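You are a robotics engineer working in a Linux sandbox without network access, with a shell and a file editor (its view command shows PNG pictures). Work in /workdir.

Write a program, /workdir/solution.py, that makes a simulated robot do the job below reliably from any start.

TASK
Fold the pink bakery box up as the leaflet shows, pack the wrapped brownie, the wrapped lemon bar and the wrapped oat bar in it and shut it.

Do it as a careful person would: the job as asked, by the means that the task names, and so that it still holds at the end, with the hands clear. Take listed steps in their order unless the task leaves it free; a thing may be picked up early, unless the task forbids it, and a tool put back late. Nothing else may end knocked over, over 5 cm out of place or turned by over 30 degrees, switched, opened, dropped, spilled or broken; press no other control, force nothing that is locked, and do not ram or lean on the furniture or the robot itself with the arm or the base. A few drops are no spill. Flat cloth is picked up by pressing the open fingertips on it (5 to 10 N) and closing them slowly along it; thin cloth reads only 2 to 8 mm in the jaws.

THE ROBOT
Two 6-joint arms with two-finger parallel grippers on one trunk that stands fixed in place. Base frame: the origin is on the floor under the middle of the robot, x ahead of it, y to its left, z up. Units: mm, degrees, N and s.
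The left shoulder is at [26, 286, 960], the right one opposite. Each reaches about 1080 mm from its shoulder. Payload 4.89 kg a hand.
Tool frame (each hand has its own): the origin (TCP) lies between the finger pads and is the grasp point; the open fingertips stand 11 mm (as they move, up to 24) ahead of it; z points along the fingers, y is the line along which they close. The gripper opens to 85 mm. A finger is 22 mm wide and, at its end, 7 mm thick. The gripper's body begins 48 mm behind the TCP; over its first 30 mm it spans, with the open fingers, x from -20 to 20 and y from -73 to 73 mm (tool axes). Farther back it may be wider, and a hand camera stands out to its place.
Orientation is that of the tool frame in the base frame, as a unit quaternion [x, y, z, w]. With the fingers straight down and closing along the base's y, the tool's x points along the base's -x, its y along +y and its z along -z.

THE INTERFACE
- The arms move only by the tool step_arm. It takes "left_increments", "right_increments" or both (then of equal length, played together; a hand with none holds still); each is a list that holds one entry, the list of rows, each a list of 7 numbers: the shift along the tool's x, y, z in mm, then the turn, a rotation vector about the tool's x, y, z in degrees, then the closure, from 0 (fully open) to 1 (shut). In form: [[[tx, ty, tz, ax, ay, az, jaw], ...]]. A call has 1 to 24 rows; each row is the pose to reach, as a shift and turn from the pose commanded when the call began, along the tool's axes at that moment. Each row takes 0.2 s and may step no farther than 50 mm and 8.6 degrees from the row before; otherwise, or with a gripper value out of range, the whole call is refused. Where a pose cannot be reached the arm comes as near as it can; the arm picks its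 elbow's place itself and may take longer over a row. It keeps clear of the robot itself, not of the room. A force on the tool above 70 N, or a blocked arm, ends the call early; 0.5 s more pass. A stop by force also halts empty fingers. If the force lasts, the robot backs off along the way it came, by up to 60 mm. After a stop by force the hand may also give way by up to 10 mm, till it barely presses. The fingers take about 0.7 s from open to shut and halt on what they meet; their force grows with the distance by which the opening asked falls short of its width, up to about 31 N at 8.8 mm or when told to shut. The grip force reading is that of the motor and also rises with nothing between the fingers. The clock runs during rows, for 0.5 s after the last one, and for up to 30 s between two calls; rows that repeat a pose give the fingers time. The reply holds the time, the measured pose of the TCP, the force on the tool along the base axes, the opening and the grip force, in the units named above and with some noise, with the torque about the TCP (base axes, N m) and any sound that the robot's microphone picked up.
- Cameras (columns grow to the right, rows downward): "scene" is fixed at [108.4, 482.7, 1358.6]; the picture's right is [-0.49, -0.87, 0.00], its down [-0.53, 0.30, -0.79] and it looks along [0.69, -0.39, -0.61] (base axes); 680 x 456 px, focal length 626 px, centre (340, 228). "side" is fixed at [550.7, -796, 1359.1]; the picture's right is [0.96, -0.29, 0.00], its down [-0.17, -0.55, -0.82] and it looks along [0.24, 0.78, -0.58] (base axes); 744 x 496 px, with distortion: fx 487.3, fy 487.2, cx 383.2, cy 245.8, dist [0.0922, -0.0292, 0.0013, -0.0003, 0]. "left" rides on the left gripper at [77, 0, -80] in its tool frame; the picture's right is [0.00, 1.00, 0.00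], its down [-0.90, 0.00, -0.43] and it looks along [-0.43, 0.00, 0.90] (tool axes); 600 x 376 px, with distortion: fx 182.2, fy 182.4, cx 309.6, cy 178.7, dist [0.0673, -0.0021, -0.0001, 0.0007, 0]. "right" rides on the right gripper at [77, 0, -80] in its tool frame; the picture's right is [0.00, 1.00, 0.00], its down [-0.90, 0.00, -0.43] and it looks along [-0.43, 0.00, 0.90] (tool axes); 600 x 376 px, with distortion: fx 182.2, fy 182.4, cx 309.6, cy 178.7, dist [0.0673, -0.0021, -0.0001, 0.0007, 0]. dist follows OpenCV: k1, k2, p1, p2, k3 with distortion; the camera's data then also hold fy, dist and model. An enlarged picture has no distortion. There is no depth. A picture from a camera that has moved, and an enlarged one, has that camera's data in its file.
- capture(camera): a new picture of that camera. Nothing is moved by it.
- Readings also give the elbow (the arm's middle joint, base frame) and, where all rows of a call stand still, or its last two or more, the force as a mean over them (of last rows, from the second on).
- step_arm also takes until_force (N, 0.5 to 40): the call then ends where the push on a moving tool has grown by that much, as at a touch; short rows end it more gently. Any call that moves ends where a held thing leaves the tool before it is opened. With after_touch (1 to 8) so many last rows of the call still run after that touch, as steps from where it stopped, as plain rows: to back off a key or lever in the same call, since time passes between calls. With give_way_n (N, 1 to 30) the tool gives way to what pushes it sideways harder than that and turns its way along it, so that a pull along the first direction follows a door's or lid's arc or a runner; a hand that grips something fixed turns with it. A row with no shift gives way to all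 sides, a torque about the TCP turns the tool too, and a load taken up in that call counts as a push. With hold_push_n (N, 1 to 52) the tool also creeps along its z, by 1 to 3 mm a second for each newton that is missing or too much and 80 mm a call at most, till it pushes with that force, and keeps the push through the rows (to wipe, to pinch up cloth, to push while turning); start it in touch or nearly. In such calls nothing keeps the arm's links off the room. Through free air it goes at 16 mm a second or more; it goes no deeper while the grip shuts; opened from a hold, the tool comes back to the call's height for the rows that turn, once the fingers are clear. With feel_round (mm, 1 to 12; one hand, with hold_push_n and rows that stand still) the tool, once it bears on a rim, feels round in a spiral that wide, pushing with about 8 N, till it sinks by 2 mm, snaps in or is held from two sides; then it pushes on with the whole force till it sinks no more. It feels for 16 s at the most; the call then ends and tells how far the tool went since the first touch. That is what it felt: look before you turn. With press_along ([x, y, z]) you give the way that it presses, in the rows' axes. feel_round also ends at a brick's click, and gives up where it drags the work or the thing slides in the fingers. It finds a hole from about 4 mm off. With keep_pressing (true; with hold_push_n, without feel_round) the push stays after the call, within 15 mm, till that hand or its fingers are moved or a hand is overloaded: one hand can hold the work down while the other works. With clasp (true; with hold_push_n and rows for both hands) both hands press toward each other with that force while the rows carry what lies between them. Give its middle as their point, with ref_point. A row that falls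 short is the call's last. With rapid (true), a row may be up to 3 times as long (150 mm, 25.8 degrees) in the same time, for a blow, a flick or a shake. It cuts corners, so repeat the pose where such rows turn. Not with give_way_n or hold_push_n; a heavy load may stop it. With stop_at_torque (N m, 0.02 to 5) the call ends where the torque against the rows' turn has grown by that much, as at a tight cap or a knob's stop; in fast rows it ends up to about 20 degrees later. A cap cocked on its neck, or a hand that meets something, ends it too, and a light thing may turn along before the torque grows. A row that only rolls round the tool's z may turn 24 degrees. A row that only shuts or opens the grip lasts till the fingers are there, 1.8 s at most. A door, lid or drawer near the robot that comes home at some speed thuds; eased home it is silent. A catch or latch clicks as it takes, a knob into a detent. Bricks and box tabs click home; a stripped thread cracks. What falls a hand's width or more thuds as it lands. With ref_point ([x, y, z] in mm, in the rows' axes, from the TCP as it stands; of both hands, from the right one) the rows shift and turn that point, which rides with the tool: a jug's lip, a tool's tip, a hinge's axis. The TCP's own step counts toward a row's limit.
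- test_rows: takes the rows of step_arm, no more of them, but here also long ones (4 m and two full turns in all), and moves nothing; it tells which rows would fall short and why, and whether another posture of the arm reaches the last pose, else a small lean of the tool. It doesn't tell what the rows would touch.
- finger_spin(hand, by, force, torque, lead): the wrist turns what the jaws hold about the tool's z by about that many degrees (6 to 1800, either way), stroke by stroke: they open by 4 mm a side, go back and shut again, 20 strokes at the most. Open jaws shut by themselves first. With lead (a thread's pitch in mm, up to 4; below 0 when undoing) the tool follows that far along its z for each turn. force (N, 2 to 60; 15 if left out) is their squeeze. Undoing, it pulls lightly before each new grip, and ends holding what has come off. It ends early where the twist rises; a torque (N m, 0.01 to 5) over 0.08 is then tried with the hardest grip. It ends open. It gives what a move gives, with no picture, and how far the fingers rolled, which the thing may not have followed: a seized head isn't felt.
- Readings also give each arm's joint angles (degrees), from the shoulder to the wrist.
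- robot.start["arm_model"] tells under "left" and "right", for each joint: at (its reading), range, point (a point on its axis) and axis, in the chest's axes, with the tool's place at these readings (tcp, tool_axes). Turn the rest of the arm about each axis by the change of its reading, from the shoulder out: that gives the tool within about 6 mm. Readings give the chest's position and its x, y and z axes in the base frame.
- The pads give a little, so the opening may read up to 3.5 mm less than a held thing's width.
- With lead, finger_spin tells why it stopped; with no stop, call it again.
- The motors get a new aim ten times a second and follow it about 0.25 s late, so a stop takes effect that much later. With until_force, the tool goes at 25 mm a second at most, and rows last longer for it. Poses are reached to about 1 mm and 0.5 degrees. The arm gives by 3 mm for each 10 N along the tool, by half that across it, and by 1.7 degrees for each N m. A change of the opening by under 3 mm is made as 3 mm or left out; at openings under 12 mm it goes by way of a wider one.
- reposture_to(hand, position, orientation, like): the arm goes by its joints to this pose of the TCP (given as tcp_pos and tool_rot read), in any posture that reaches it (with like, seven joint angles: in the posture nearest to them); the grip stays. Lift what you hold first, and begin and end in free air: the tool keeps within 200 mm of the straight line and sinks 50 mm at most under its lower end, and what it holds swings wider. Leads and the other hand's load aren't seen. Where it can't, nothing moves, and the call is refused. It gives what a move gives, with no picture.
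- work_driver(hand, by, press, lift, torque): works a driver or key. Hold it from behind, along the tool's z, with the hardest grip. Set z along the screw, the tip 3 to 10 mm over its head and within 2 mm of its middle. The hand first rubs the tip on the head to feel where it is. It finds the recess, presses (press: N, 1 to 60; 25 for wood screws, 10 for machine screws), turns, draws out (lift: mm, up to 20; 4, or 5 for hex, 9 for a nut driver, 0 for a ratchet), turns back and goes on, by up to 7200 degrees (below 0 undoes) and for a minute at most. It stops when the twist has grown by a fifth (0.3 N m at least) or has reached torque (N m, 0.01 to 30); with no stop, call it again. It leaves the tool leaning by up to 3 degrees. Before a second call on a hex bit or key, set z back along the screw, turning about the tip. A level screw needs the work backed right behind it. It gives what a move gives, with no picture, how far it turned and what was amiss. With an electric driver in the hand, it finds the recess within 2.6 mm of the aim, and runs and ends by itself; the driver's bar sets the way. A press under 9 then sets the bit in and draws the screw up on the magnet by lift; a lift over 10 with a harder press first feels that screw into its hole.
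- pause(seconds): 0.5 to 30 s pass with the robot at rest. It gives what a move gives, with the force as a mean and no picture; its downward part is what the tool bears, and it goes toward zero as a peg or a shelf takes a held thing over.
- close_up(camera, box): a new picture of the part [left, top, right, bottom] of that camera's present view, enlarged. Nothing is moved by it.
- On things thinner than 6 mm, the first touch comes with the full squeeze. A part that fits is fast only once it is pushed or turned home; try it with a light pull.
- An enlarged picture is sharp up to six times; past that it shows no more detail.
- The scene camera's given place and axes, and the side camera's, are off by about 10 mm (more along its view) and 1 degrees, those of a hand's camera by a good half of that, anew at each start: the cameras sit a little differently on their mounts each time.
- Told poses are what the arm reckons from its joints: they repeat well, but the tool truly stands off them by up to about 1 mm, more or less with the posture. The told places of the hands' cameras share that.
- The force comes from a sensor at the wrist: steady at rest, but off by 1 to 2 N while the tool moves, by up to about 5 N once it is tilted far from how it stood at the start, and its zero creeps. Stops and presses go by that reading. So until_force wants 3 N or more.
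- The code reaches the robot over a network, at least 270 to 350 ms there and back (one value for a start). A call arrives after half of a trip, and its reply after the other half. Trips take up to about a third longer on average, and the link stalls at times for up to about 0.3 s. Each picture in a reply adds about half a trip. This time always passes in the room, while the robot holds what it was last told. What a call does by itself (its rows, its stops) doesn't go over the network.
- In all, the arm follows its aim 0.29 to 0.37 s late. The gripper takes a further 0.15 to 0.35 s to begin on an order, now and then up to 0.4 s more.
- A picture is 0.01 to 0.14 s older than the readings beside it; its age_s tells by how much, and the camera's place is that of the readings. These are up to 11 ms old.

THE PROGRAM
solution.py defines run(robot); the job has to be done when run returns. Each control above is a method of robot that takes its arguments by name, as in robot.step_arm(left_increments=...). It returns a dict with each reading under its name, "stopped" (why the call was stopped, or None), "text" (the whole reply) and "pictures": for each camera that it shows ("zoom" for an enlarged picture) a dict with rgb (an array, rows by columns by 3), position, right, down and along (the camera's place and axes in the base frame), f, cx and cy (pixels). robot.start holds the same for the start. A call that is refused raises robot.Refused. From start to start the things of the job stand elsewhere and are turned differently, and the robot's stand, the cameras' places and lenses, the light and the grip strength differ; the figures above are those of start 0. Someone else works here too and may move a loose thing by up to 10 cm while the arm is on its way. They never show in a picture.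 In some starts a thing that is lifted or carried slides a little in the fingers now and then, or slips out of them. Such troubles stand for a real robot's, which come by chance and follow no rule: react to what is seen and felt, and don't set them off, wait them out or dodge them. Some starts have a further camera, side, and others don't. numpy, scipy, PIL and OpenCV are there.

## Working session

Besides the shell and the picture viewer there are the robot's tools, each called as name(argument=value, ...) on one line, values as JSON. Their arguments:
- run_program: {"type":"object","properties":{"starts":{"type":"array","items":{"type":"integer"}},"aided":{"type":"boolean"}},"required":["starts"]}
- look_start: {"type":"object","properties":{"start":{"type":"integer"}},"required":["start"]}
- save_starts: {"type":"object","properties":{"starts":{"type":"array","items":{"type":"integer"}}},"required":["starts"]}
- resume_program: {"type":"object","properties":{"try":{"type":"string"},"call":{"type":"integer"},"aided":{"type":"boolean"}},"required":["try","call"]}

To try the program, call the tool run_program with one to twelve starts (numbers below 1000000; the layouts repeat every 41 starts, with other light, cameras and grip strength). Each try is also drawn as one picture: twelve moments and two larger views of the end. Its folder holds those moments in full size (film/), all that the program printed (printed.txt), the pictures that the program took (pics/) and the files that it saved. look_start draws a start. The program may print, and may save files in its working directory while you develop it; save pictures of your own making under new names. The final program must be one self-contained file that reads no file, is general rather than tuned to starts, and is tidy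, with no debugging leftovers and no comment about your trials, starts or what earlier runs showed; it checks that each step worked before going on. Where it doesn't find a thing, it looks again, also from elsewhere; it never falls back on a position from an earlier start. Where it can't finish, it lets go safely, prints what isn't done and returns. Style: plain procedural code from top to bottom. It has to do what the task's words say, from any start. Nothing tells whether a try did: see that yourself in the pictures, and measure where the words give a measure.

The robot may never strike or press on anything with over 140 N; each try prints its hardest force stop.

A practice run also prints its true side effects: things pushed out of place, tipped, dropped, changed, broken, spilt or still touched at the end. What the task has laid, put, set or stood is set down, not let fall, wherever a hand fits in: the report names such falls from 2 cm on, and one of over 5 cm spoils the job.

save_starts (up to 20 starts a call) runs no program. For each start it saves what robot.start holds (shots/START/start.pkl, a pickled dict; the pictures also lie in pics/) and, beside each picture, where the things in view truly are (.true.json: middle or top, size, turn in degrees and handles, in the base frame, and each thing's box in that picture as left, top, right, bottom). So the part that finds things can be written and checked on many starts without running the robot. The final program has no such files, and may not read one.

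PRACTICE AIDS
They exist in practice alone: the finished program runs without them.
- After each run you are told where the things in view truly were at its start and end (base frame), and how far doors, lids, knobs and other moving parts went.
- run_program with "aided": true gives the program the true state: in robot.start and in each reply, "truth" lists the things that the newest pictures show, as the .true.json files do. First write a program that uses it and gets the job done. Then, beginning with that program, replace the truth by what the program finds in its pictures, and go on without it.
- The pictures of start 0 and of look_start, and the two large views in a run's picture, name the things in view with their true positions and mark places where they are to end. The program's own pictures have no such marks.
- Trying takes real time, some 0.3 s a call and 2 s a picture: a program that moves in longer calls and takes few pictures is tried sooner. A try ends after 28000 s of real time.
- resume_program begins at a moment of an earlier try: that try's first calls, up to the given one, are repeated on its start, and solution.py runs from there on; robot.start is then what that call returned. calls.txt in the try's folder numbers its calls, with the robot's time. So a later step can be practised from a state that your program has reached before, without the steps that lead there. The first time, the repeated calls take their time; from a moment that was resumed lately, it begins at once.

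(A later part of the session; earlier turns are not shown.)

```bash
cd /workdir && ls && wc -l src/*.py && cat runs/028_start3/log.txt | head -300
```

```text
__pycache__
col.py
col2.py
dev
geo.py
last.sh
lay.py
mk.sh
mock.py
mont.py
off.py
outl.py
pics
rect.py
runs
shots
solution.py
src
start0
tb.py
tv.py
tv2.py
  134 src/a_head.py
  200 src/b_see.py
  190 src/c_move.py
  279 src/d_bars.py
  216 src/e_fold.py
   96 src/f_pack.py
   45 src/y_run.py
   97 src/z_hook.py
 1257 total
fit#[1, 2] q=1.00 [741.3, -81.8, 102.0] err=[-1.7, -2.8, -0.0]  [-3.0, 1.7, -3.1, -0.2, -0.2, -0.0, 3.4, -2.9, 5.5, 0.3, -0.0, 0.1] 
fit#[1, 2] q=0.43 [711.9, 62.5, 285.0] err=[-31.1, 141.5, 3.0]  [-2.5, 3.3, -2.5, -0.2, -0.1, -0.1, 1.9, -1.7, 2.1, 0.1, -0.0, 0.0] 
fit#[1, 2, 3, 4, 5, 6, 7, 8] q=0.96 [743.3, -79.1, 102.0] err=[0.3, -0.1, 0.0]  [-0.2, 2.0, -4.9, -0.3, 0.0, -0.1, 1.4, -4.9, 9.2, 0.1, 0.3, 0.3] 
fit#[1, 2, 3, 4, 5, 6, 7, 8] q=0.96 [743.2, -79.1, 102.0] err=[0.2, -0.1, 0.0]  [-0.2, 1.8, -4.9, -0.4, 0.0, -0.1, 1.2, -5.3, 9.2, 0.1, 0.4, 0.3] 
bars#1  [812, 404, 132]e(-1,-1,-2)
bars#2  [746, -394, 176]e(-1,2,-1) [914, -330, 98]e(10,0,2)
[18 38s slide_box] R[0.0,-0.1,9.1] F=[0.3,-1.2,-0.4] g=60.5/0.0 L[-0.1,225.1,9.5] F=[0.3,0.3,0.2] g=60.5/0.0  
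[19 40s slide_box] R[0.3,0.3,5.2] F=[-3.5,-1.6,15.4] g=60.1/6.2 L[-0.2,224.5,4.9] F=[-2.1,1.9,15.9] g=58.7/6.5  
[21 45s slide_box] R[-43.9,-14.9,5.0] e=[3,1,0] F=[8.0,0.9,15.0] g=59.8/4.1 L[-0.7,205.7,4.8] e=[0,2,0] F=[-2.8,5.6,13.9] g=59.8/4.3  
fit#[9] q=0.96 [720.1, -97.5, 95.4] err=[0.1, -0.5, 0.4]   
fit#[9] q=0.96 [720.1, -97.5, 95.4] err=[0.1, -0.5, 0.4]   
[27 57s slide_box] R[1.0,0.5,9.4] F=[0.0,-0.8,-0.1] g=60.5/0.0 L[-0.6,225.6,8.9] F=[-0.9,0.6,0.5] g=60.5/0.1  
[28 59s slide_box] R[0.9,0.3,5.1] F=[-0.8,-1.0,14.1] g=60.1/5.6 L[-0.8,225.3,4.6] F=[-3.0,2.3,16.1] g=60.1/5.9  
[29 62s slide_box] R[-16.5,-4.2,5.3] e=[3,1,0] F=[9.0,1.1,14.4] g=59.8/2.9 L[0.3,219.5,4.6] F=[-3.6,4.9,15.1] g=60.1/6.3  
fit#[10] q=0.94 [715.2, -99.7, 94.1] err=[0.2, 0.3, 0.1]   
fit#[10] q=0.94 [715.2, -99.7, 94.1] err=[0.2, 0.3, 0.1]   
[35 73s slide_box] R[0.3,-0.3,8.9] F=[0.1,-0.7,-0.3] g=60.5/0.1 L[0.4,225.2,9.0] F=[-0.2,1.0,1.2] g=60.8/0.0  
[36 76s slide_box] R[0.2,-0.2,4.9] F=[-3.6,-1.2,15.4] g=60.1/6.1 L[0.5,224.7,4.7] F=[-0.8,-0.7,14.9] g=60.5/4.3  
[37 78s slide_box] R[-11.0,-3.1,5.4] e=[4,1,0] F=[9.0,1.8,13.4] g=59.0/3.0 L[1.3,221.4,4.2] F=[-4.0,3.5,14.4] g=60.8/5.1  
fit#[11] q=0.94 [712.9, -101.0, 93.6] err=[-0.1, 0.0, 0.6]   
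fit#[11] q=0.95 [712.9, -101.0, 93.6] err=[-0.1, 0.0, 0.6]   
=== fold_sides at call 41 t=84
[44 94s pin] L[20.3,30.2,8.0] F=[1.4,0.3,1.9] g=45.7/0.2  
[45 97s pin] L[21.2,30.1,7.3] F=[-5.2,3.5,35.2] g=46.1/9.8  
[47 103s pry] R[-129.7,-26.0,0.9] F=[-0.2,0.4,0.0] g=45.4/0.1  
[48 104s pry] R[-130.3,-25.9,2.2] F=[0.0,0.7,-0.3] g=45.4/0.1  
[49 107s pry] R[-121.1,-25.6,1.8] e=[-6,-1,1] F=[-2.6,-1.1,-1.2] g=45.7/0.8 stopped in row 10 (right hand): touch; the commanded pose no 
[51 115s pry] R[-109.7,-25.2,50.2] F=[-0.0,-0.1,-1.1] g=45.4/0.1  LS=17
[52 117s get_behind] R[-135.4,-24.9,55.2] F=[0.2,-0.3,-0.5] g=45.4/0.0  
[53 119s get_behind] R[-129.3,-25.3,8.8] F=[0.2,-0.1,-0.4] g=45.4/0.1  
[55 127s overfold] R[-45.9,-24.5,33.3] e=[0,0,3] F=[-2.6,0.7,3.1] g=25.6/1.1  LS=134
[56 138s pause] L[23.0,29.8,7.4] F=[-1.1,2.1,36.1] g=46.1/8.0 R[-45.8,-24.6,33.2] F=[-2.1,0.6,3.0] g=25.6/0.4  
[57 141s overfold] R[-91.9,-24.9,102.2] F=[-0.1,0.3,-0.8] g=50.4/0.2  LS=80
[62 150s pin] L[-19.9,29.2,8.6] F=[1.4,0.0,1.0] g=43.9/0.0  
[63 152s pin] L[-18.8,29.0,7.3] F=[-3.4,3.2,34.0] g=45.7/7.4  
[65 158s pry] R[130.6,-25.2,2.3] e=[0,0,2] F=[0.4,-0.2,1.2] g=45.7/0.4 stopped in row 7 (right hand): touch; the commanded pose now 
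[66 160s pry] R[130.3,-25.1,2.5] F=[0.1,-0.3,1.0] g=45.7/0.2  
[67 163s pry] R[123.7,-25.3,2.7] e=[8,0,0] F=[0.1,-0.5,1.1] g=45.7/0.1 stopped in row 9 (right hand): touch; the commanded pose now 
[69 171s pry] R[111.8,-24.7,50.3] F=[-0.3,0.7,-0.4] g=45.7/0.1  RS=20
[70 173s get_behind] R[134.3,-25.3,53.8] F=[-1.3,0.7,-0.4] g=45.7/0.0  
[71 175s get_behind] R[128.6,-25.3,7.4] F=[0.2,0.7,0.0] g=45.7/0.1  
[73 182s overfold] R[47.9,-24.9,32.7] e=[2,0,2] F=[4.8,0.3,5.2] g=24.8/1.9  RBE=-6 RS=138 RFE=-6
[74 193s pause] L[-18.7,28.5,7.4] F=[-2.6,1.8,33.7] g=45.7/6.6 R[47.6,-25.0,32.4] F=[4.0,-0.3,4.7] g=24.8/2.7  RBE=-8 RFE=-8
[75 196s overfold] R[90.8,-24.7,100.5] F=[0.3,0.3,-0.1] g=50.4/0.1  RBE=-1 RS=82 RFE=-1
snap fold_sides 
fit#[13] q=0.89 [714.7, -101.1, 93.1] err=[-0.3, -0.1, 0.1]   
fit#[13] q=0.94 [715.0, -101.2, 93.2] err=[0.0, -0.2, 0.2] {'near side': 81, 'far side': 79}  
=== fold_ears at call 79 t=203
[82 213s pin] L[-0.1,44.0,8.4] F=[1.3,0.6,1.5] g=43.9/0.4  
[83 215s pin] L[0.8,44.0,7.5] F=[-3.6,-0.1,34.8] g=45.7/7.1  
[87 232s twist_ear] R[-68.9,-43.2,32.1] F=[-0.0,1.6,-2.5] g=8.3/4.0  LFE=143
[88 237s pause] L[0.9,43.9,7.5] F=[-2.0,0.0,34.6] g=45.7/7.1 R[-68.6,-43.3,32.1] F=[0.4,1.7,-2.1] g=8.3/4.5  
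[89 241s twist_ear] R[-46.2,-82.9,32.2] F=[-0.8,3.1,-0.2] g=3.2/38.1  LFE=90
[90 244s twist_ear] R[-47.0,-83.4,102.5] F=[-0.3,0.3,-0.6] g=24.1/0.1  LFE=84
[93 255s twist_ear] R[68.6,-44.0,32.7] F=[-1.0,0.8,-0.4] g=6.8/1.6  RFE=144
[94 260s pause] L[1.2,43.8,7.4] F=[-1.5,-0.4,34.4] g=45.7/7.0 R[68.7,-44.1,32.7] F=[-1.0,0.8,-0.6] g=6.8/1.9  
[95 265s twist_ear] R[46.3,-83.5,33.3] F=[-0.1,-1.4,-0.2] g=2.9/38.5  RFE=90
[96 268s twist_ear] R[46.2,-83.7,102.6] F=[0.1,-0.1,-0.8] g=24.1/0.1  RFE=84
[100 278s pin] R[-0.5,-114.7,8.1] F=[0.7,0.6,2.5] g=44.6/0.5  
[101 281s pin] R[-0.0,-114.8,7.1] F=[-5.0,3.4,36.4] g=46.1/9.4  
[105 297s twist_ear] L[-68.5,41.5,31.5] e=[0,-3,-1] F=[3.7,-9.8,0.4] g=4.3/21.0  LS=84 LBE=149
[106 302s pause] L[-68.5,41.5,31.5] F=[3.9,-9.9,0.4] g=4.3/20.8 R[0.3,-114.5,7.1] F=[-4.4,4.7,36.6] g=46.1/9.3  
[107 311s twist_ear] L[-44.3,83.7,34.5] F=[4.9,2.0,0.2] g=3.2/20.0  LBE=90
[108 314s twist_ear] L[-46.3,83.4,103.5] F=[0.9,-0.3,-0.1] g=24.1/0.0  LS=80 LBE=87
[111 326s twist_ear] L[69.2,43.8,33.2] F=[-0.1,-1.5,0.2] g=7.2/2.3  RBE=145
[112 330s pause] L[69.2,43.9,33.2] F=[-0.4,-2.5,0.7] g=7.2/2.5 R[0.3,-115.2,7.1] F=[-3.7,3.0,36.0] g=46.1/8.4  
[113 335s twist_ear] L[46.7,83.4,33.2] F=[1.4,0.5,-0.3] g=2.9/38.7  RBE=90
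[114 338s twist_ear] L[47.2,82.6,103.4] F=[1.0,-0.3,0.0] g=24.1/0.0  RBE=84
snap fold_ears 
fit#[15] q=0.90 [715.9, -101.3, 93.0] err=[-0.1, -0.3, -0.0]   
fit#[15] q=0.90 [715.9, -101.3, 93.0] err=[-0.1, -0.3, -0.0]   
=== fold_front at call 119 t=347
[122 357s pin] L[1.1,19.5,8.4] F=[2.1,0.2,1.4] g=44.6/0.0  
[123 360s pin] L[1.2,19.3,7.1] F=[-4.0,2.9,36.8] g=46.1/9.1  
[126 369s pry] R[0.5,-181.4,2.7] e=[0,0,3] F=[-0.6,0.0,1.9] g=45.4/0.2 stopped in row 6 (right hand): touch; the commanded pose now 
[127 370s pry] R[-0.5,-181.9,2.6] F=[0.2,0.7,0.5] g=45.4/0.1  
[128 373s pry] R[-0.2,-173.8,2.4] e=[0,-7,-1] F=[-0.8,-2.0,0.0] g=45.7/1.0 stopped in row 10 (right hand): touch; the commanded pose no 
[130 381s pry] R[-0.4,-158.2,56.6] F=[0.0,0.8,-0.6] g=45.4/0.0  WT=10
[131 384s raise_front_wall] R[-0.5,-182.0,5.4] F=[0.3,0.5,-0.3] g=45.4/0.0  
[132 388s raise_front_wall] R[-0.6,-54.6,93.8] F=[0.8,-1.8,2.2] g=45.7/1.1  IW=12 WT=45 FW=69 RS=81
[133 392s raise_front_wall] R[-0.6,-164.4,117.0] F=[-0.2,-0.2,-0.7] g=45.4/0.1  IW=1 WT=21 FW=32
[136 406s roll_front_wall] R[-0.7,-74.4,32.6] e=[-1,9,16] F=[-5.4,19.1,31.8] g=27.4/31.3  LFE=89 IW=110 WT=31 FW=89 LS=84 RS=84 RFE=89
[138 412s lock_front_wall] R[-34.0,-82.9,18.2] F=[3.6,3.9,0.3] g=13.7/2.5  IW=122 WT=54 FW=90 LS=88 RS=88
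[142 420s lock_front_wall] L[48.0,-82.3,58.4] e=[0,0,10] F=[1.3,-0.4,1.3] g=0.0/33.6 stopped in row 12 (left hand): touch; the commanded pose now IW=120 WT=52
[143 423s lock_front_wall] L[48.4,-82.6,57.1] F=[-3.9,4.2,23.4] g=0.0/33.6  IW=110 WT=64
[144 426s lock_front_wall] R[-33.9,-85.3,18.2] F=[3.4,-5.5,-1.2] g=9.7/29.2  IW=109 WT=71
[145 430s lock_front_wall] R[-34.0,-83.9,18.3] F=[1.1,-1.0,-1.0] g=28.4/0.1 heard: click, click IW=98 WT=81 BW=-2
[147 434s lock_front_wall] R[-63.7,-83.9,81.3] F=[0.7,-0.8,-1.6] g=28.4/0.1  BW=-0
snap fold_front 
fit#[17] q=0.82 [717.3, -104.9, 92.5] err=[0.3, -0.9, 0.5]   
fit#[17] q=0.83 [717.2, -104.0, 92.4] err=[0.2, 0.0, 0.4] {'front wall': 88}  
=== crease_back_wall at call 150 t=439
[153 449s pin] R[-0.7,184.7,8.5] F=[0.8,-0.0,0.1] g=45.4/0.1  
[154 452s pin] R[0.5,184.7,7.2] F=[-4.6,-1.5,35.4] g=46.1/9.7  
[156 459s pry] L[-1.1,332.7,2.1] e=[-1,0,2] F=[1.0,-0.1,0.9] g=45.7/0.5 stopped in row 7 (left hand): touch; the commanded pose now  
[157 460s pry] L[0.2,332.7,2.8] F=[0.4,0.3,0.3] g=45.7/0.1  
[158 463s pry] L[-0.1,322.5,4.8] e=[0,5,2] F=[-0.4,-0.4,3.0] g=45.7/0.1 stopped in row 11 (left hand): touch; the commanded pose now 
[160 472s pry] L[-0.4,314.6,42.8] F=[1.0,-0.2,-0.7] g=45.7/0.1  
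[161 473s get_behind] L[-0.5,337.5,49.9] F=[-0.0,-0.5,-0.4] g=45.7/0.1  
[162 475s get_behind] L[0.0,332.1,3.8] e=[0,0,-2] F=[0.6,-0.2,0.6] g=45.7/0.1  
[163 477s crease_back_wall] L[-0.0,312.2,21.4] e=[0,1,-3] F=[0.7,-0.2,-0.2] g=45.7/0.0  
[167 484s pin] R[-0.0,0.2,8.1] F=[0.7,0.1,0.2] g=45.7/0.2  
[168 487s pin] R[2.5,0.1,7.1] F=[-1.7,0.3,31.7] g=44.6/7.3  
[170 497s crease_back_wall] L[-0.4,50.1,246.7] F=[0.6,0.5,0.8] g=55.4/0.1  
[171 498s pause] L[-0.4,49.9,246.6] F=[0.6,0.6,0.5] g=55.4/0.0 R[2.7,0.1,7.0] F=[-1.6,1.4,34.3] g=45.4/7.7  
[172 502s crease_back_wall] L[-0.5,291.3,128.7] F=[0.7,-0.2,0.5] g=55.4/0.1  
[174 511s pin] L[0.2,230.6,7.8] F=[1.7,0.3,5.7] g=45.7/0.5  
[175 513s pin] L[0.3,230.5,7.4] F=[-0.2,-0.3,16.3] g=46.1/2.2  
[176 520s pause] L[0.3,230.5,7.4] F=[0.0,0.1,16.0] g=46.1/2.2 R[2.7,0.0,7.0] F=[-1.0,1.2,33.3] g=44.6/7.9  
snap crease_back_wall 
fit#[19] q=0.44 [716.8, -104.0, 92.5] err=[0.8, 1.0, 0.5]   
fit#[19] q=0.87 [716.8, -104.2, 92.4] err=[0.8, 0.8, 0.4] {'back wall': 0, 'flap': 0}  
=== fold_wings at call 181 t=528
[184 538s pin] R[0.9,185.1,8.3] F=[1.6,0.2,0.0] g=45.4/0.0  
[185 541s pin] R[1.8,186.0,6.9] F=[-3.2,0.3,33.7] g=46.1/7.9  
[187 546s pry] L[-118.7,245.1,0.6] F=[-0.5,0.1,0.7] g=45.7/0.1  
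[188 548s pry] L[-117.9,244.4,1.7] F=[-0.7,0.7,-0.3] g=45.7/0.0  
[189 551s pry] L[-108.5,244.4,1.0] e=[-6,-1,0] F=[-1.9,-0.4,-0.5] g=45.7/0.7 stopped in row 11 (left hand): touch; the commanded pose now 
[191 560s pry] L[-99.8,245.2,43.3] F=[0.4,-0.2,-0.8] g=45.7/0.1  LLW=16
[192 561s get_behind] L[-122.5,245.7,52.4] F=[0.0,0.3,0.8] g=45.7/0.0  
[193 563s get_behind] L[-116.2,245.1,6.3] F=[-0.2,0.4,-0.1] g=45.7/0.1  
[195 572s overfold] L[-40.6,245.0,15.3] e=[1,0,3] F=[-0.4,0.8,5.1] g=25.6/0.0  LLW=158
[196 581s pause] L[-40.6,245.0,15.0] F=[0.0,0.6,4.4] g=25.2/0.1 R[2.7,186.1,6.8] F=[-1.6,-0.7,33.7] g=46.4/8.9  
[197 584s overfold] L[-87.2,245.8,94.1] F=[0.3,-0.3,-0.6] g=50.4/0.0  LLW=94
[199 590s pry] L[117.9,245.4,2.2] e=[1,0,2] F=[-0.2,-0.2,1.3] g=45.4/0.0 stopped in row 7 (left hand): touch; the commanded pose now  
[200 591s pry] L[116.4,244.2,2.3] F=[-0.5,0.1,0.3] g=45.7/0.1  
[201 594s pry] L[111.7,245.0,2.6] e=[10,0,0] F=[1.0,-0.0,0.6] g=45.7/0.5 stopped in row 8 (left hand): touch; the commanded pose now  
[203 602s pry] L[103.5,244.2,45.0] F=[0.1,-0.3,-0.3] g=45.7/0.1  RLW=13
[204 603s get_behind] L[121.7,244.7,51.7] F=[0.0,0.0,-0.5] g=45.7/0.0  
[205 605s get_behind] L[116.0,244.4,6.4] F=[0.8,-0.3,-0.6] g=45.7/0.0  
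[207 614s overfold] L[42.1,244.8,16.3] e=[0,0,4] F=[0.9,2.0,3.2] g=24.8/0.2  RLW=160
[208 623s pause] L[42.1,244.8,16.0] F=[0.9,2.1,3.0] g=24.8/0.1 R[2.6,186.1,6.8] F=[-1.9,-0.8,33.6] g=46.4/8.7  
[209 626s overfold] L[86.8,245.5,92.9] F=[0.4,-0.3,-0.6] g=49.7/0.1  RLW=96
snap fold_wings 
fit#[21] q=0.61 [717.8, -104.2, 92.0] err=[0.8, 0.8, 0.0]   
fit#[21] q=0.81 [718.0, -104.5, 91.6] err=[1.0, 0.5, -0.4] {'back wall': 0, 'near wing': 93, 'far wing': 101}  
=== fold_flap at call 214 t=634
[217 642s pin] R[0.4,185.2,8.3] F=[0.4,0.3,1.0] g=44.6/0.0  
[218 645s pin] R[0.9,185.2,7.1] F=[-5.6,-2.3,35.6] g=46.4/10.6  
[220 652s pry] L[0.1,333.0,2.4] e=[0,0,3] F=[-0.2,0.1,1.9] g=44.6/0.2 stopped in row 7 (left hand): touch; the commanded pose now  
[221 653s pry] L[-0.4,332.9,2.4] F=[1.2,0.5,2.0] g=44.6/0.6  
[222 656s pry] L[-0.4,324.7,2.7] e=[0,7,0] F=[-0.8,1.7,2.1] g=44.6/0.1 stopped in row 10 (left hand): touch; the commanded pose now 
[224 664s pry] L[0.2,316.0,45.0] F=[0.9,0.3,0.4] g=44.6/0.1  LF=19
[225 666s get_behind] L[-0.4,336.8,51.7] F=[0.3,0.3,-0.9] g=44.6/0.0  
[226 668s get_behind] L[-0.0,331.7,5.9] F=[0.4,0.3,0.7] g=44.6/0.0  
[227 673s fold_flap] L[0.4,282.0,36.4] F=[1.4,3.7,0.3] g=26.3/1.4  LF=104
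[228 676s fold_flap] L[0.3,302.6,23.9] F=[-0.4,1.9,0.0] g=2.9/38.8  LF=90
[232 684s pin] R[-0.5,-0.0,8.4] F=[1.4,0.3,0.7] g=43.9/0.0  
[233 686s pin] R[0.4,-0.0,7.5] F=[-7.3,-0.3,35.3] g=46.1/9.4  
[234 691s fold_flap] L[1.2,183.5,207.7] F=[-1.2,-1.2,-3.9] g=3.2/39.0  LF=57 L=9 BW=53
[235 694s pause] L[1.4,183.5,207.7] F=[-1.2,-2.5,-6.4] g=3.2/38.7 R[0.5,-0.0,7.6] F=[-4.0,0.7,33.0] g=45.7/7.9  
[236 698s fold_flap] L[1.6,279.9,176.0] F=[0.3,-0.7,-0.2] g=60.5/0.1  LF=55 BW=20
snap fold_flap 
fit#[23] q=0.60 [719.7, -105.0, 91.1] err=[0.7, -0.0, -0.9]   L=-1
fit#[23] q=0.78 [719.6, -105.0, 91.4] err=[0.6, -0.0, -0.6] {'back wall': 20, 'flap': 56}  
=== pack at call 241 t=706
bars#24  [748, -396, 176]e(1,0,-1)
bars#25  [748, -396, 176]e(1,0,-1)
[247 718s pick_up] R[22.7,-291.3,33.0] F=[0.2,0.3,0.2] g=66.2/0.2  
[248 721s pick_up] R[23.1,-291.5,13.1] F=[0.0,0.4,0.3] g=66.2/0.0  
[249 724s pick_up] R[22.8,-291.4,5.7] F=[0.0,0.0,0.6] g=37.1/1.3  
[250 727s pick_up] R[22.4,-291.4,47.8] F=[0.6,0.3,-1.1] g=37.1/1.2  
holds True
true bars {'brownie': ([19.0, -292.0, 51.0], 85, 0), 'lemon': ([179.0, -229.0, 9.0], 5, 0), 'oat': ([106.0, 508.0, 9.0], 43, 0)}
[254 737s carry] R[33.0,-0.4,30.2] F=[0.0,0.5,0.0] g=37.1/1.2  
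[255 740s set_down] R[33.1,-0.2,8.7] F=[0.4,0.2,1.2] g=37.1/1.3 stopped in row 8 (right hand): LEFT 
>>> a move was stopped (stopped in row 8 (right hand): the held thing left the tool; the commanded pose is now the measured one).
[256 742s let_go] R[33.4,-0.1,6.6] e=[0,0,5] F=[0.0,0.1,-0.9] g=37.1/1.4 stopped in row 2 (right hand): touch; the commanded pose now 
[257 744s let_go] L[-47.4,471.5,270.2] F=[0.3,0.3,-0.4] g=48.2/0.0 R[32.9,-0.1,68.2] F=[-0.2,0.2,-0.8] g=47.9/0.1  
fit#[27] q=0.78 [719.2, -105.5, 91.4] err=[0.2, -0.5, -0.6]   
fit#[27] q=0.76 [719.2, -105.4, 91.4] err=[0.2, -0.4, -0.6] {'back wall': 20}  
bars#28  [904, -330, 96]e(0,0,0)
bars#29  [904, -332, 98]e(0,-2,2)
[265 760s pick_up] R[179.2,-231.0,33.0] F=[0.2,0.9,0.4] g=65.9/0.0  
[266 762s pick_up] R[179.3,-231.2,12.6] F=[-0.1,0.2,0.3] g=65.9/0.1  
[267 766s pick_up] R[179.5,-231.0,5.5] F=[0.6,-0.1,0.3] g=39.2/3.3  
[268 768s pick_up] R[178.9,-230.9,47.0] F=[0.0,0.7,-1.5] g=39.2/2.9  
holds True
true bars {'brownie': ([34.0, -2.0, 12.0], 1, 0), 'lemon': ([178.0, -229.0, 50.0], 7, 0), 'oat': ([107.0, 508.0, 9.0], 43, 0)}
[273 782s carry] R[-33.7,-0.4,29.9] F=[0.3,0.5,-0.2] g=39.2/3.3  
[274 785s set_down] R[-33.0,-0.2,8.6] F=[0.3,-0.4,1.1] g=39.2/3.0  
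[275 787s set_down] R[-33.0,-0.2,9.1] F=[0.6,0.5,0.2] g=46.1/0.1  
[276 789s set_down] R[-33.2,-0.4,84.3] F=[-0.3,0.3,-0.5] g=46.1/0.1  
fit#[31] q=0.74 [719.2, -105.6, 91.4] err=[0.2, -0.6, -0.6]   
fit#[31] q=0.75 [719.1, -105.5, 91.4] err=[0.1, -0.5, -0.6] {'back wall': 20}  
[280 800s spread_bars] R[-0.6,0.1,9.3] F=[-0.2,0.1,0.2] g=0.0/35.7  
[281 808s spread_bars] R[-0.4,0.1,79.8] F=[0.4,-0.1,-0.6] g=47.9/0.1  
bars#32  [814, 404, 134]e(1,-1,0)
bars#33  [814, 404, 134]e(1,-1,0)
[287 819s pick_up] L[107.7,506.3,32.3] F=[0.7,-0.0,1.0] g=66.2/0.1  
[288 821s pick_up] L[108.0,506.5,12.0] F=[0.1,0.2,0.5] g=66.2/0.0  
[289 824s pick_up] L[108.1,506.5,4.6] F=[0.5,0.4,0.7] g=39.2/1.8  
[290 827s pick_up] L[108.2,506.7,46.2] F=[0.6,0.6,-1.1] g=39.2/2.2  
holds True
true bars {'brownie': ([62.0, -3.0, 12.0], -1, 0), 'lemon': ([-61.0, -3.0, 12.0], 2, 0), 'oat': ([107.0, 509.0, 51.0], 43, 0)}
[295 840s carry] L[1.1,-0.8,32.5] e=[1,-1,3] F=[0.4,0.3,-0.4] g=39.2/2.5  
[296 842s set_down] L[1.0,-0.9,10.2] e=[1,-1,2] F=[0.7,0.1,0.3] g=39.2/2.1  
[297 844s set_down] L[1.0,-0.9,11.3] F=[0.6,0.1,0.8] g=46.1/0.1  
[298 846s set_down] L[1.0,-0.7,86.8] e=[1,-1,3] F=[0.6,-0.0,-0.6] g=46.1/0.1  
fit#[35] q=0.68 [719.2, -105.1, 91.4] err=[0.2, -0.1, -0.6]   
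fit#[35] q=0.70 [719.2, -105.3, 91.4] err=[0.2, -0.3, -0.6] {'back wall': 20}  
snap pack 
=== shut_lid at call 301 t=850
[304 862s pin] R[0.1,-75.0,64.0] F=[1.6,0.1,2.3] g=45.4/0.3  
[305 864s pin] R[0.3,-74.7,63.3] F=[-2.1,0.8,20.0] g=46.1/3.3  
[308 882s shut_lid] L[1.3,56.0,79.7] e=[1,0,3] F=[1.0,0.9,2.7] g=85.3/0.3  L=53 BW=90 LBE=90 RBE=90
[311 887s shut_lid] R[-0.1,-137.9,96.8] F=[0.2,0.5,-0.1] g=0.0/31.4  
[312 889s shut_lid] L[1.5,49.6,66.7] e=[2,0,3] F=[2.7,0.4,2.8] g=85.3/0.0  L=67
[313 894s shut_lid] R[-0.0,-84.8,55.8] F=[0.3,-1.4,1.4] g=0.0/34.1  LF=101 L=76 BW=88
[314 897s shut_lid] L[2.1,47.1,57.1] e=[2,-1,5] F=[0.1,2.7,5.7] g=85.7/0.1  L=80
[315 899s shut_lid] R[-0.1,-110.4,89.3] F=[0.5,0.1,-0.8] g=0.0/31.7  LF=94 L=81
[316 901s shut_lid] L[2.3,45.7,49.7] e=[2,-2,10] F=[0.7,-0.2,14.8] g=85.7/0.7  L=84 BW=90 RS=89
[317 903s shut_lid] R[-1.0,-52.0,71.9] F=[0.8,0.4,-0.1] g=0.0/30.8  L=86
[318 906s shut_lid] R[-0.2,-53.2,61.5] e=[0,-1,7] F=[-3.6,-2.6,14.5] g=0.0/33.7  LF=92 L=88 RLW=97
[319 917s pause] L[1.7,46.8,43.5] F=[1.3,1.3,3.3] g=85.3/0.4 R[-0.2,-52.5,60.2] F=[-2.2,-0.7,11.6] g=0.0/34.0  LF=90 L=90 RLW=102
[320 919s shut_lid] L[1.6,46.8,48.2] e=[2,-1,3] F=[0.6,0.7,0.9] g=85.3/0.0 R[0.1,-51.7,62.8] F=[-1.1,0.7,5.0] g=0.0/34.3  BW=89
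[321 920s shut_lid] L[1.9,47.4,117.8] e=[2,0,2] F=[0.3,0.1,1.0] g=85.3/0.0 R[-0.1,-52.3,130.5] F=[0.7,0.6,-0.5] g=0.0/31.0  BW=87
snap shut_lid 
fit#[38] q=0.81 [720.6, -105.5, 92.4] err=[1.6, 2.5, 1.4]   LS=89
fit#[38] q=0.82 [720.8, -105.7, 92.3] err=[1.8, 2.3, 1.3] {'lid': 88}  
```

```bash
cd /workdir && cat src/a_head.py src/b_see.py
```

```text
"""Fold the pink bakery box, pack the three wrapped bars in it and shut it.

Box coordinates: the origin is on the table under the middle of the base; u runs away
from the robot, v toward the lid, z up.  The "front" hand works at the front wall's end
of the blank, the "back" hand at the lid's end.  Units are mm, degrees and N.
"""
import cv2
import numpy as np
from scipy.spatial.transform import Rotation

HANDS = ('left', 'right')
X, Y, Z = np.eye(3)
U, V = X, Y
TABLE = 740.0
SIDES = {'near': -1, 'far': 1}
PLACE = ['x', 'y', 'heading']
STILL = (None, None, None)
BAR_GRIPS = (38.6, 37.4, 36.3)  # openings for a soft 40 mm bar, the gentlest first

state = {}  # the robot, the hands' roles and the poses last commanded
known = {}  # the box's place, its creases' angles and the errors of the cameras' mounts


class Missed(Exception):
    """A try at a step went wrong; look and try again."""


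class Stuck(Exception):
    """The job cannot go on."""


# ---------------------------------------------------------------- geometry

def vec(*values):
    return np.array(values, float)


def unit(vector):
    return vector / np.linalg.norm(vector)


def turn(axis, degrees):
    return Rotation.from_rotvec(unit(axis) * np.radians(degrees)).as_matrix()


def bearing(degrees):
    return vec(np.cos(np.radians(degrees)), np.sin(np.radians(degrees)), 0)


def wrap(degrees, period=360):
    return (degrees + period / 2) % period - period / 2


def box_place():
    return vec(*(known[name] for name in PLACE))


def box_frame(place=None):
    """The box's origin and axes.  They are mirrored where the lid lies to the right."""
    x, y, heading = box_place() if place is None else place
    along = bearing(heading)
    return vec(x, y, TABLE), np.column_stack([state['mirror'] * np.cross(along, Z), along, Z])


def to_world(points, place=None):
    origin, axes = box_frame(place)
    return origin + np.asarray(points, float) @ axes.T


def to_box(points, place=None):
    origin, axes = box_frame(place)
    return (np.asarray(points, float) - origin) @ axes


# ---------------------------------------------------------------- the blank

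def panel(parent, crease, outward, corners):
    """A flat panel: its crease's middle, the way it sticks out and points round its rim."""
    rim = [np.linspace(a, b, max(2, int(np.hypot(*np.subtract(b, a)) / 7)), endpoint=False)
           for a, b in zip(corners, corners[1:] + corners[:1])]
    rim = np.vstack(rim)
    return {'parent': parent, 'crease': vec(*crease, 1.5), 'out': outward,
            'rim': np.column_stack([rim, np.full(len(rim), 1.5)])}


def blank():
    def strip(parent, start, end, width, end_width):
        corners = [(-width, start), (width, start), (end_width, end), (-end_width, end)]
        return panel(parent, (0, start), np.sign(end - start) * V, corners)

    panels = {
        'base': strip(None, -86.6, 86.6, 91.4, 91.4),
        'front wall': strip('base', -86.6, -139.6, 93, 93),
        'wall top': strip('front wall', -139.6, -146.3, 89, 89),
        'inner wall': strip('wall top', -146.3, -197, 89, 86),
        'back wall': strip('base', 86.6, 139.6, 91.4, 91.4),
        'lid': strip('back wall', 139.6, 302.7, 87.1, 87.1),
        'flap': strip('lid', 302.7, 347, 82, 70),
    }
    side = [(91.4, -84.7), (144.7, -84.7), (144.7, 84.7), (91.4, 84.7)]
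    ear = [(94.7, 83.2), (143, 83.2), (143, 125), (133, 144), (94.7, 144)]
    wing = [(87.1, 144), (96, 145.5), (106, 152), (116, 165), (131.5, 193), (131.5, 278),
            (87.1, 295)]
    for name, s in SIDES.items():
        panels[f'{name} side'] = panel('base', (s * 91.4, -25), s * U,
                                       [(s * u, v) for u, v in side])
        panels[f'{name} wing'] = panel('lid', (s * 87.1, 245), s * U,
                                       [(s * u, v) for u, v in wing])
        for end, t in (('front', -1), ('back', 1)):
            panels[f'{name} {end} ear'] = panel(f'{name} side', (s * 91.4, t * 83.2), t * V,
                                                [(s * u, t * v) for u, v in ear])
    return panels


PANELS = blank()


def box_rims(eye=None):
    """Each panel's rim as the box is now folded; with an eye, that of the face it sees."""
    origin, axes = box_frame()
    placed, rims = {None: (axes, origin)}, []
    for name, part in PANELS.items():
        axes, origin = placed[part['parent']]
        if known[name]:
            fold = turn(np.cross(part['out'], Z), known[name])
            axes, origin = axes @ fold, origin + axes @ (part['crease'] - fold @ part['crease'])
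        placed[name] = axes, origin
        rim = origin + part['rim'] @ axes.T
        if eye is not None:
            rim = rim + 1.5 * axes[:, 2] * np.sign((eye - rim[0]) @ axes[:, 2])
        rims.append(rim)
    return rims


# ---------------------------------------------------------------- seeing

def mount(hand):
    """The names of a hand camera's three shifts and three turns."""
    return [f'{hand} {kind} {axis}' for kind in ('shift', 'turn') for axis in 'xyz']


def classify(pic, hand):
    """Add the wood's colour and a map: 1 for pink card, -1 for the rest, 0 for black fingers."""
    smooth = cv2.GaussianBlur(pic['rgb'].astype(np.float32), (0, 0), 1.0)
    red, green, blue = np.moveaxis(np.log(smooth + 8), 2, 0)
    magenta, warmth, lit = red + blue - 2 * green, red - blue, smooth[..., 0] > 45
    wood = lit & (warmth >= np.percentile(warmth[lit], 75))
    colour = np.median(smooth[wood], axis=0)
    black = (smooth[..., 0] < 0.36 * colour[0]).astype(np.uint8)
    black = cv2.dilate(cv2.erode(black, np.ones((7, 7))), np.ones((13, 13)))
    pink = np.where(magenta > np.median(magenta[wood]) + 0.11, 1, -1) * (black == 0)
    return dict(pic, hand=hand, smooth=smooth, wood=colour, pink=pink.astype(np.float32))


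def capture(hand):
    return classify(state['robot'].capture(camera=hand)['pictures'][hand], hand)


def camera(pic):
    """A picture's place and axes, corrected for its camera's mount."""
    error = vec(*(known[name] for name in mount(pic['hand'])))
    axes = np.column_stack([pic['right'], pic['down'], pic['along']])
    return (pic['position'] + axes @ error[:3],
            axes @ Rotation.from_rotvec(np.radians(error[3:])).as_matrix())


def project(pic, points):
    eye, axes = camera(pic)
    seen = (points - eye) @ axes
    x, y = np.moveaxis(seen[..., :2] / np.maximum(seen[..., 2:], 1), -1, 0)
    k1, k2, p1, p2, k3 = pic.get('dist', np.zeros(5))
    r2 = np.minimum(x * x + y * y, 6)
    gain = 1 + r2 * (k1 + r2 * (k2 + r2 * k3))
    x, y = (x * gain + 2 * p1 * x * y + p2 * (r2 + 2 * x * x),
            y * gain + 2 * p2 * x * y + p1 * (r2 + 2 * y * y))
    pixels = np.stack([pic['f'] * x + pic['cx'], pic.get('fy', pic['f']) * y + pic['cy']], -1)
    return np.clip(pixels - 0.5, -3000, 3000)


def sample(image, pixels):
    return cv2.remap(image, pixels.astype(np.float32), None, cv2.INTER_LINEAR)


def grid(middle, half_x, half_y, step, height):
    """Points of a level plane: x grows with the column, y with the row."""
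    x, y = np.meshgrid(np.arange(-half_x, half_x + 1, step), np.arange(-half_y, half_y + 1, step))
    return np.dstack([middle[0] + x, middle[1] + y, np.full(x.shape, TABLE + height)])


def filled(outlines, shape):
    mask = np.zeros(shape, np.float32)
    for outline in outlines:
        cv2.fillPoly(mask, [np.round(outline * 8).astype(np.int32)], 1, shift=3)
    return mask


def box_outlines(pic):
    rims = box_rims(camera(pic)[0])
    return np.split(project(pic, np.vstack(rims)), np.cumsum([len(rim) for rim in rims])[:-1])


def search_box(pics, headings):
    """Place the box roughly: slide its shadow, cast from the camera, over the pink seen."""
    step, half = 5, 90
    plane = grid((750, 0), 300 + step * half, 450 + step * half, step, 3)
    seen = sum(sample(pic['pink'], project(pic, plane)) for pic in pics)
    eye, best = camera(pics[0])[0], (-np.inf,)
    for known['heading'] in headings:
        shadows = [eye + (rim - eye) * (eye[2] - TABLE - 3) / (eye[2] - rim[:, 2:])
                   for rim in box_rims()]
        shape = filled([(s[:, :2] - box_place()[:2]) / step + half for s in shadows],
                       (2 * half + 1, 2 * half + 1))
        pattern = 2 * shape - cv2.dilate(shape, np.ones((7, 7)))
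        _, score, _, (col, row) = cv2.minMaxLoc(cv2.matchTemplate(seen, pattern, cv2.TM_CCORR))
        best = max(best, (score, *plane[row + half, col + half, :2], known['heading']))
    known.update(zip(PLACE, best[1:]))


def search_crease(pic, name):
    """Take the angle of a crease at which the box covers most pink and least else."""
    expected, best = known[name], (-np.inf,)
    for known[name] in range(0, 121, 4):
        cover = (filled(box_outlines(pic), pic['pink'].shape) * pic['pink']).sum()
        best = max(best, (cover - 0.5 * abs(known[name] - expected), known[name]))
    known[name] = best[1]


def match_edges(pic, reach):
    """Pair points of the box's silhouette with the card's edge within `reach` pixels."""
    outlines = box_outlines(pic)
    normals = []
    for outline in outlines:
        along = np.roll(outline, -1, 0) - np.roll(outline, 1, 0)
        outward = np.sign(cv2.contourArea(outline.astype(np.float32), True))
        normals.append(outward * along[:, ::-1] * (1, -1))
    points, normals = np.vstack(outlines), np.vstack(normals)
    normals /= np.linalg.norm(normals, axis=1, keepdims=True) + 1e-9
    offsets = np.arange(-reach - 3, reach + 3.1, 0.5)
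    lines = points[:, None] + offsets[:, None] * normals[:, None]
    model = sample(filled(outlines, pic['pink'].shape), lines)
    pink, colour = sample(pic['pink'], lines), sample(pic['smooth'], lines)
    visible = ((model[:, (offsets >= 1.5) & (offsets <= 5)].max(1) == 0)
               & (model[:, offsets == -2.5][:, 0] > 0.9)
               & (np.abs(pink[:, np.abs(offsets) <= 4]).max(1) > 0.9)
               & ((pink[:, np.abs(offsets) <= 4] == 0).sum(1) == 0))
    index, edges = [], []
    for i in np.flatnonzero(visible):
        drop = np.convolve(pink[i], [-1] * 6 + [0] + [1] * 6, 'valid') / 12
        k = np.argmax(drop - 0.01 * np.abs(offsets[6:-6]))
        if drop[k] > 0.6:
            run = colour[i, k:k + 13] - colour[i, k + 12]
            share = np.clip(run @ run[0] / (run[0] @ run[0] + 1e-9), 0, 1)
            index.append(i)
            edges.append(points[i] + normals[i] * (offsets[k] + 0.5 * share.sum() - 0.25))
    return index, np.reshape(edges, (-1, 2)), normals[index], visible.sum()


def fit_box(pics, names):
    """Fit the named values to the card's edges; give the share of the silhouette that agrees."""
    def misfit():
        return np.concatenate([((np.vstack(box_outlines(pic))[index] - edges) * normals).sum(1)
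                               for pic, (index, edges, normals, _) in zip(pics, matches)])

    spread = vec(*(0.5 if ' turn ' in name else 5 if ' shift ' in name else 10 for name in names))
    start = vec(*(known[name] for name in names))
    for reach in (10, 7, 5, 3, 3, 3):
        matches = [match_edges(pic, reach) for pic in pics]
        errors, slopes = misfit(), []
        for name in names:
            known[name] += 0.05
            slopes.append((misfit() - errors) / 0.05)
            known[name] -= 0.05
        slopes, now = np.array(slopes), vec(*(known[name] for name in names))
        weighted = slopes / (1 + (errors * 4 / reach) ** 2)
        change = np.linalg.solve(weighted @ slopes.T + np.diag(4 / spread ** 2),
                                 weighted @ errors + 4 * (now - start) / spread ** 2)
        known.update(zip(names, now - change))
    return (np.abs(misfit()) < 1.5).sum() / max(40, sum(match[3] for match in matches))


def bar_corners(bar, margin=0):
    along, across = bearing(bar[2]) * (50 + margin), bearing(bar[2] + 90) * (20 + margin)
    return vec(bar[0], bar[1], TABLE) + [along + across, along - across, -along - across,
                                         across - along]


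def match_bar(barlike, bright, step):
    """The best place of a bar in a square of the top view: score, shift in x and y, heading."""
    half, best = 72 // step, (-np.inf,)
    size = (2 * half + 1, 2 * half + 1)
    band = cv2.circle(np.zeros(size, np.float32), (half, half), 17 // step, 1, -1)
    on_band = cv2.matchTemplate(bright, band / band.sum(), cv2.TM_CCORR)
    for heading in range(0, 180, 2):
        inner, outer = (filled([bar_corners((0, 0, heading), margin)[:, :2] / step + half], size)
                        for margin in (-1, 12))
        pattern = inner / inner.sum() - (outer - inner) / (outer - inner).sum()
        scores = cv2.matchTemplate(barlike, pattern, cv2.TM_CCORR) * on_band
        _, score, _, spot = cv2.minMaxLoc(scores)
        best = max(best, (score, *((np.array(spot) - len(scores) // 2) * step), heading))
    return best


def find_bars(pic, middle, half_x, half_y):
    """The bars (x, y, heading) on the wood: bright patches that are part of a bar's shape."""
    step, edge = 2, 50
    plane = grid(middle, half_x + step * edge, half_y + step * edge, step, 14)
    pixels = project(pic, plane)
    colour, pink = sample(pic['smooth'], pixels), sample(pic['pink'], pixels)
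    shade = np.log((colour + 8) / (pic['wood'] + 8))
    wood = (pink < 0) & (shade[..., 2] - shade[..., 0] < 0.42)
    ground = np.where(wood[..., None], colour, pic['wood']).astype(np.uint8)
    shade = np.log((colour + 8) / (cv2.medianBlur(ground, 75) + 8.0))
    bright = ((pink < 0) & (shade[..., 1] > 0.35)).astype(np.uint8)
    barlike = (pink < 0) * np.clip(np.maximum(shade[..., 1] / 0.5,
                                              (shade[..., 2] - shade[..., 0]) / 0.2), 0, 1)
    _, _, stats, middles = cv2.connectedComponentsWithStats(
        cv2.morphologyEx(bright, cv2.MORPH_OPEN, np.ones((5, 5))))
    bars = []
    for area, (col, row) in zip(stats[1:, 4] * step ** 2, middles[1:].round().astype(int)):
        inside = edge <= row < len(plane) - edge and edge <= col < plane.shape[1] - edge
        if inside and 700 < area < 9000:
            near = np.s_[row - edge:row + edge + 1, col - edge:col + edge + 1]
            score, dx, dy, heading = match_bar(barlike[near].astype(np.float32),
                                               bright[near].astype(np.float32), step)
            bar = vec(plane[row, col, 0] + dx, plane[row, col, 1] + dy, heading)
            inner, outer = (filled([(bar_corners(bar, margin) - plane[0, 0])[:, :2] / step],
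                                   wood.shape) for margin in (10, 26))
            ring = outer > inner
            hidden, foreign = (pink == 0)[ring].mean(), ((pink < 0) & ~wood)[ring].mean()
            if score > 0.35 and hidden < 0.35 and foreign < 0.2:
                bars.append(bar)
    return bars
```

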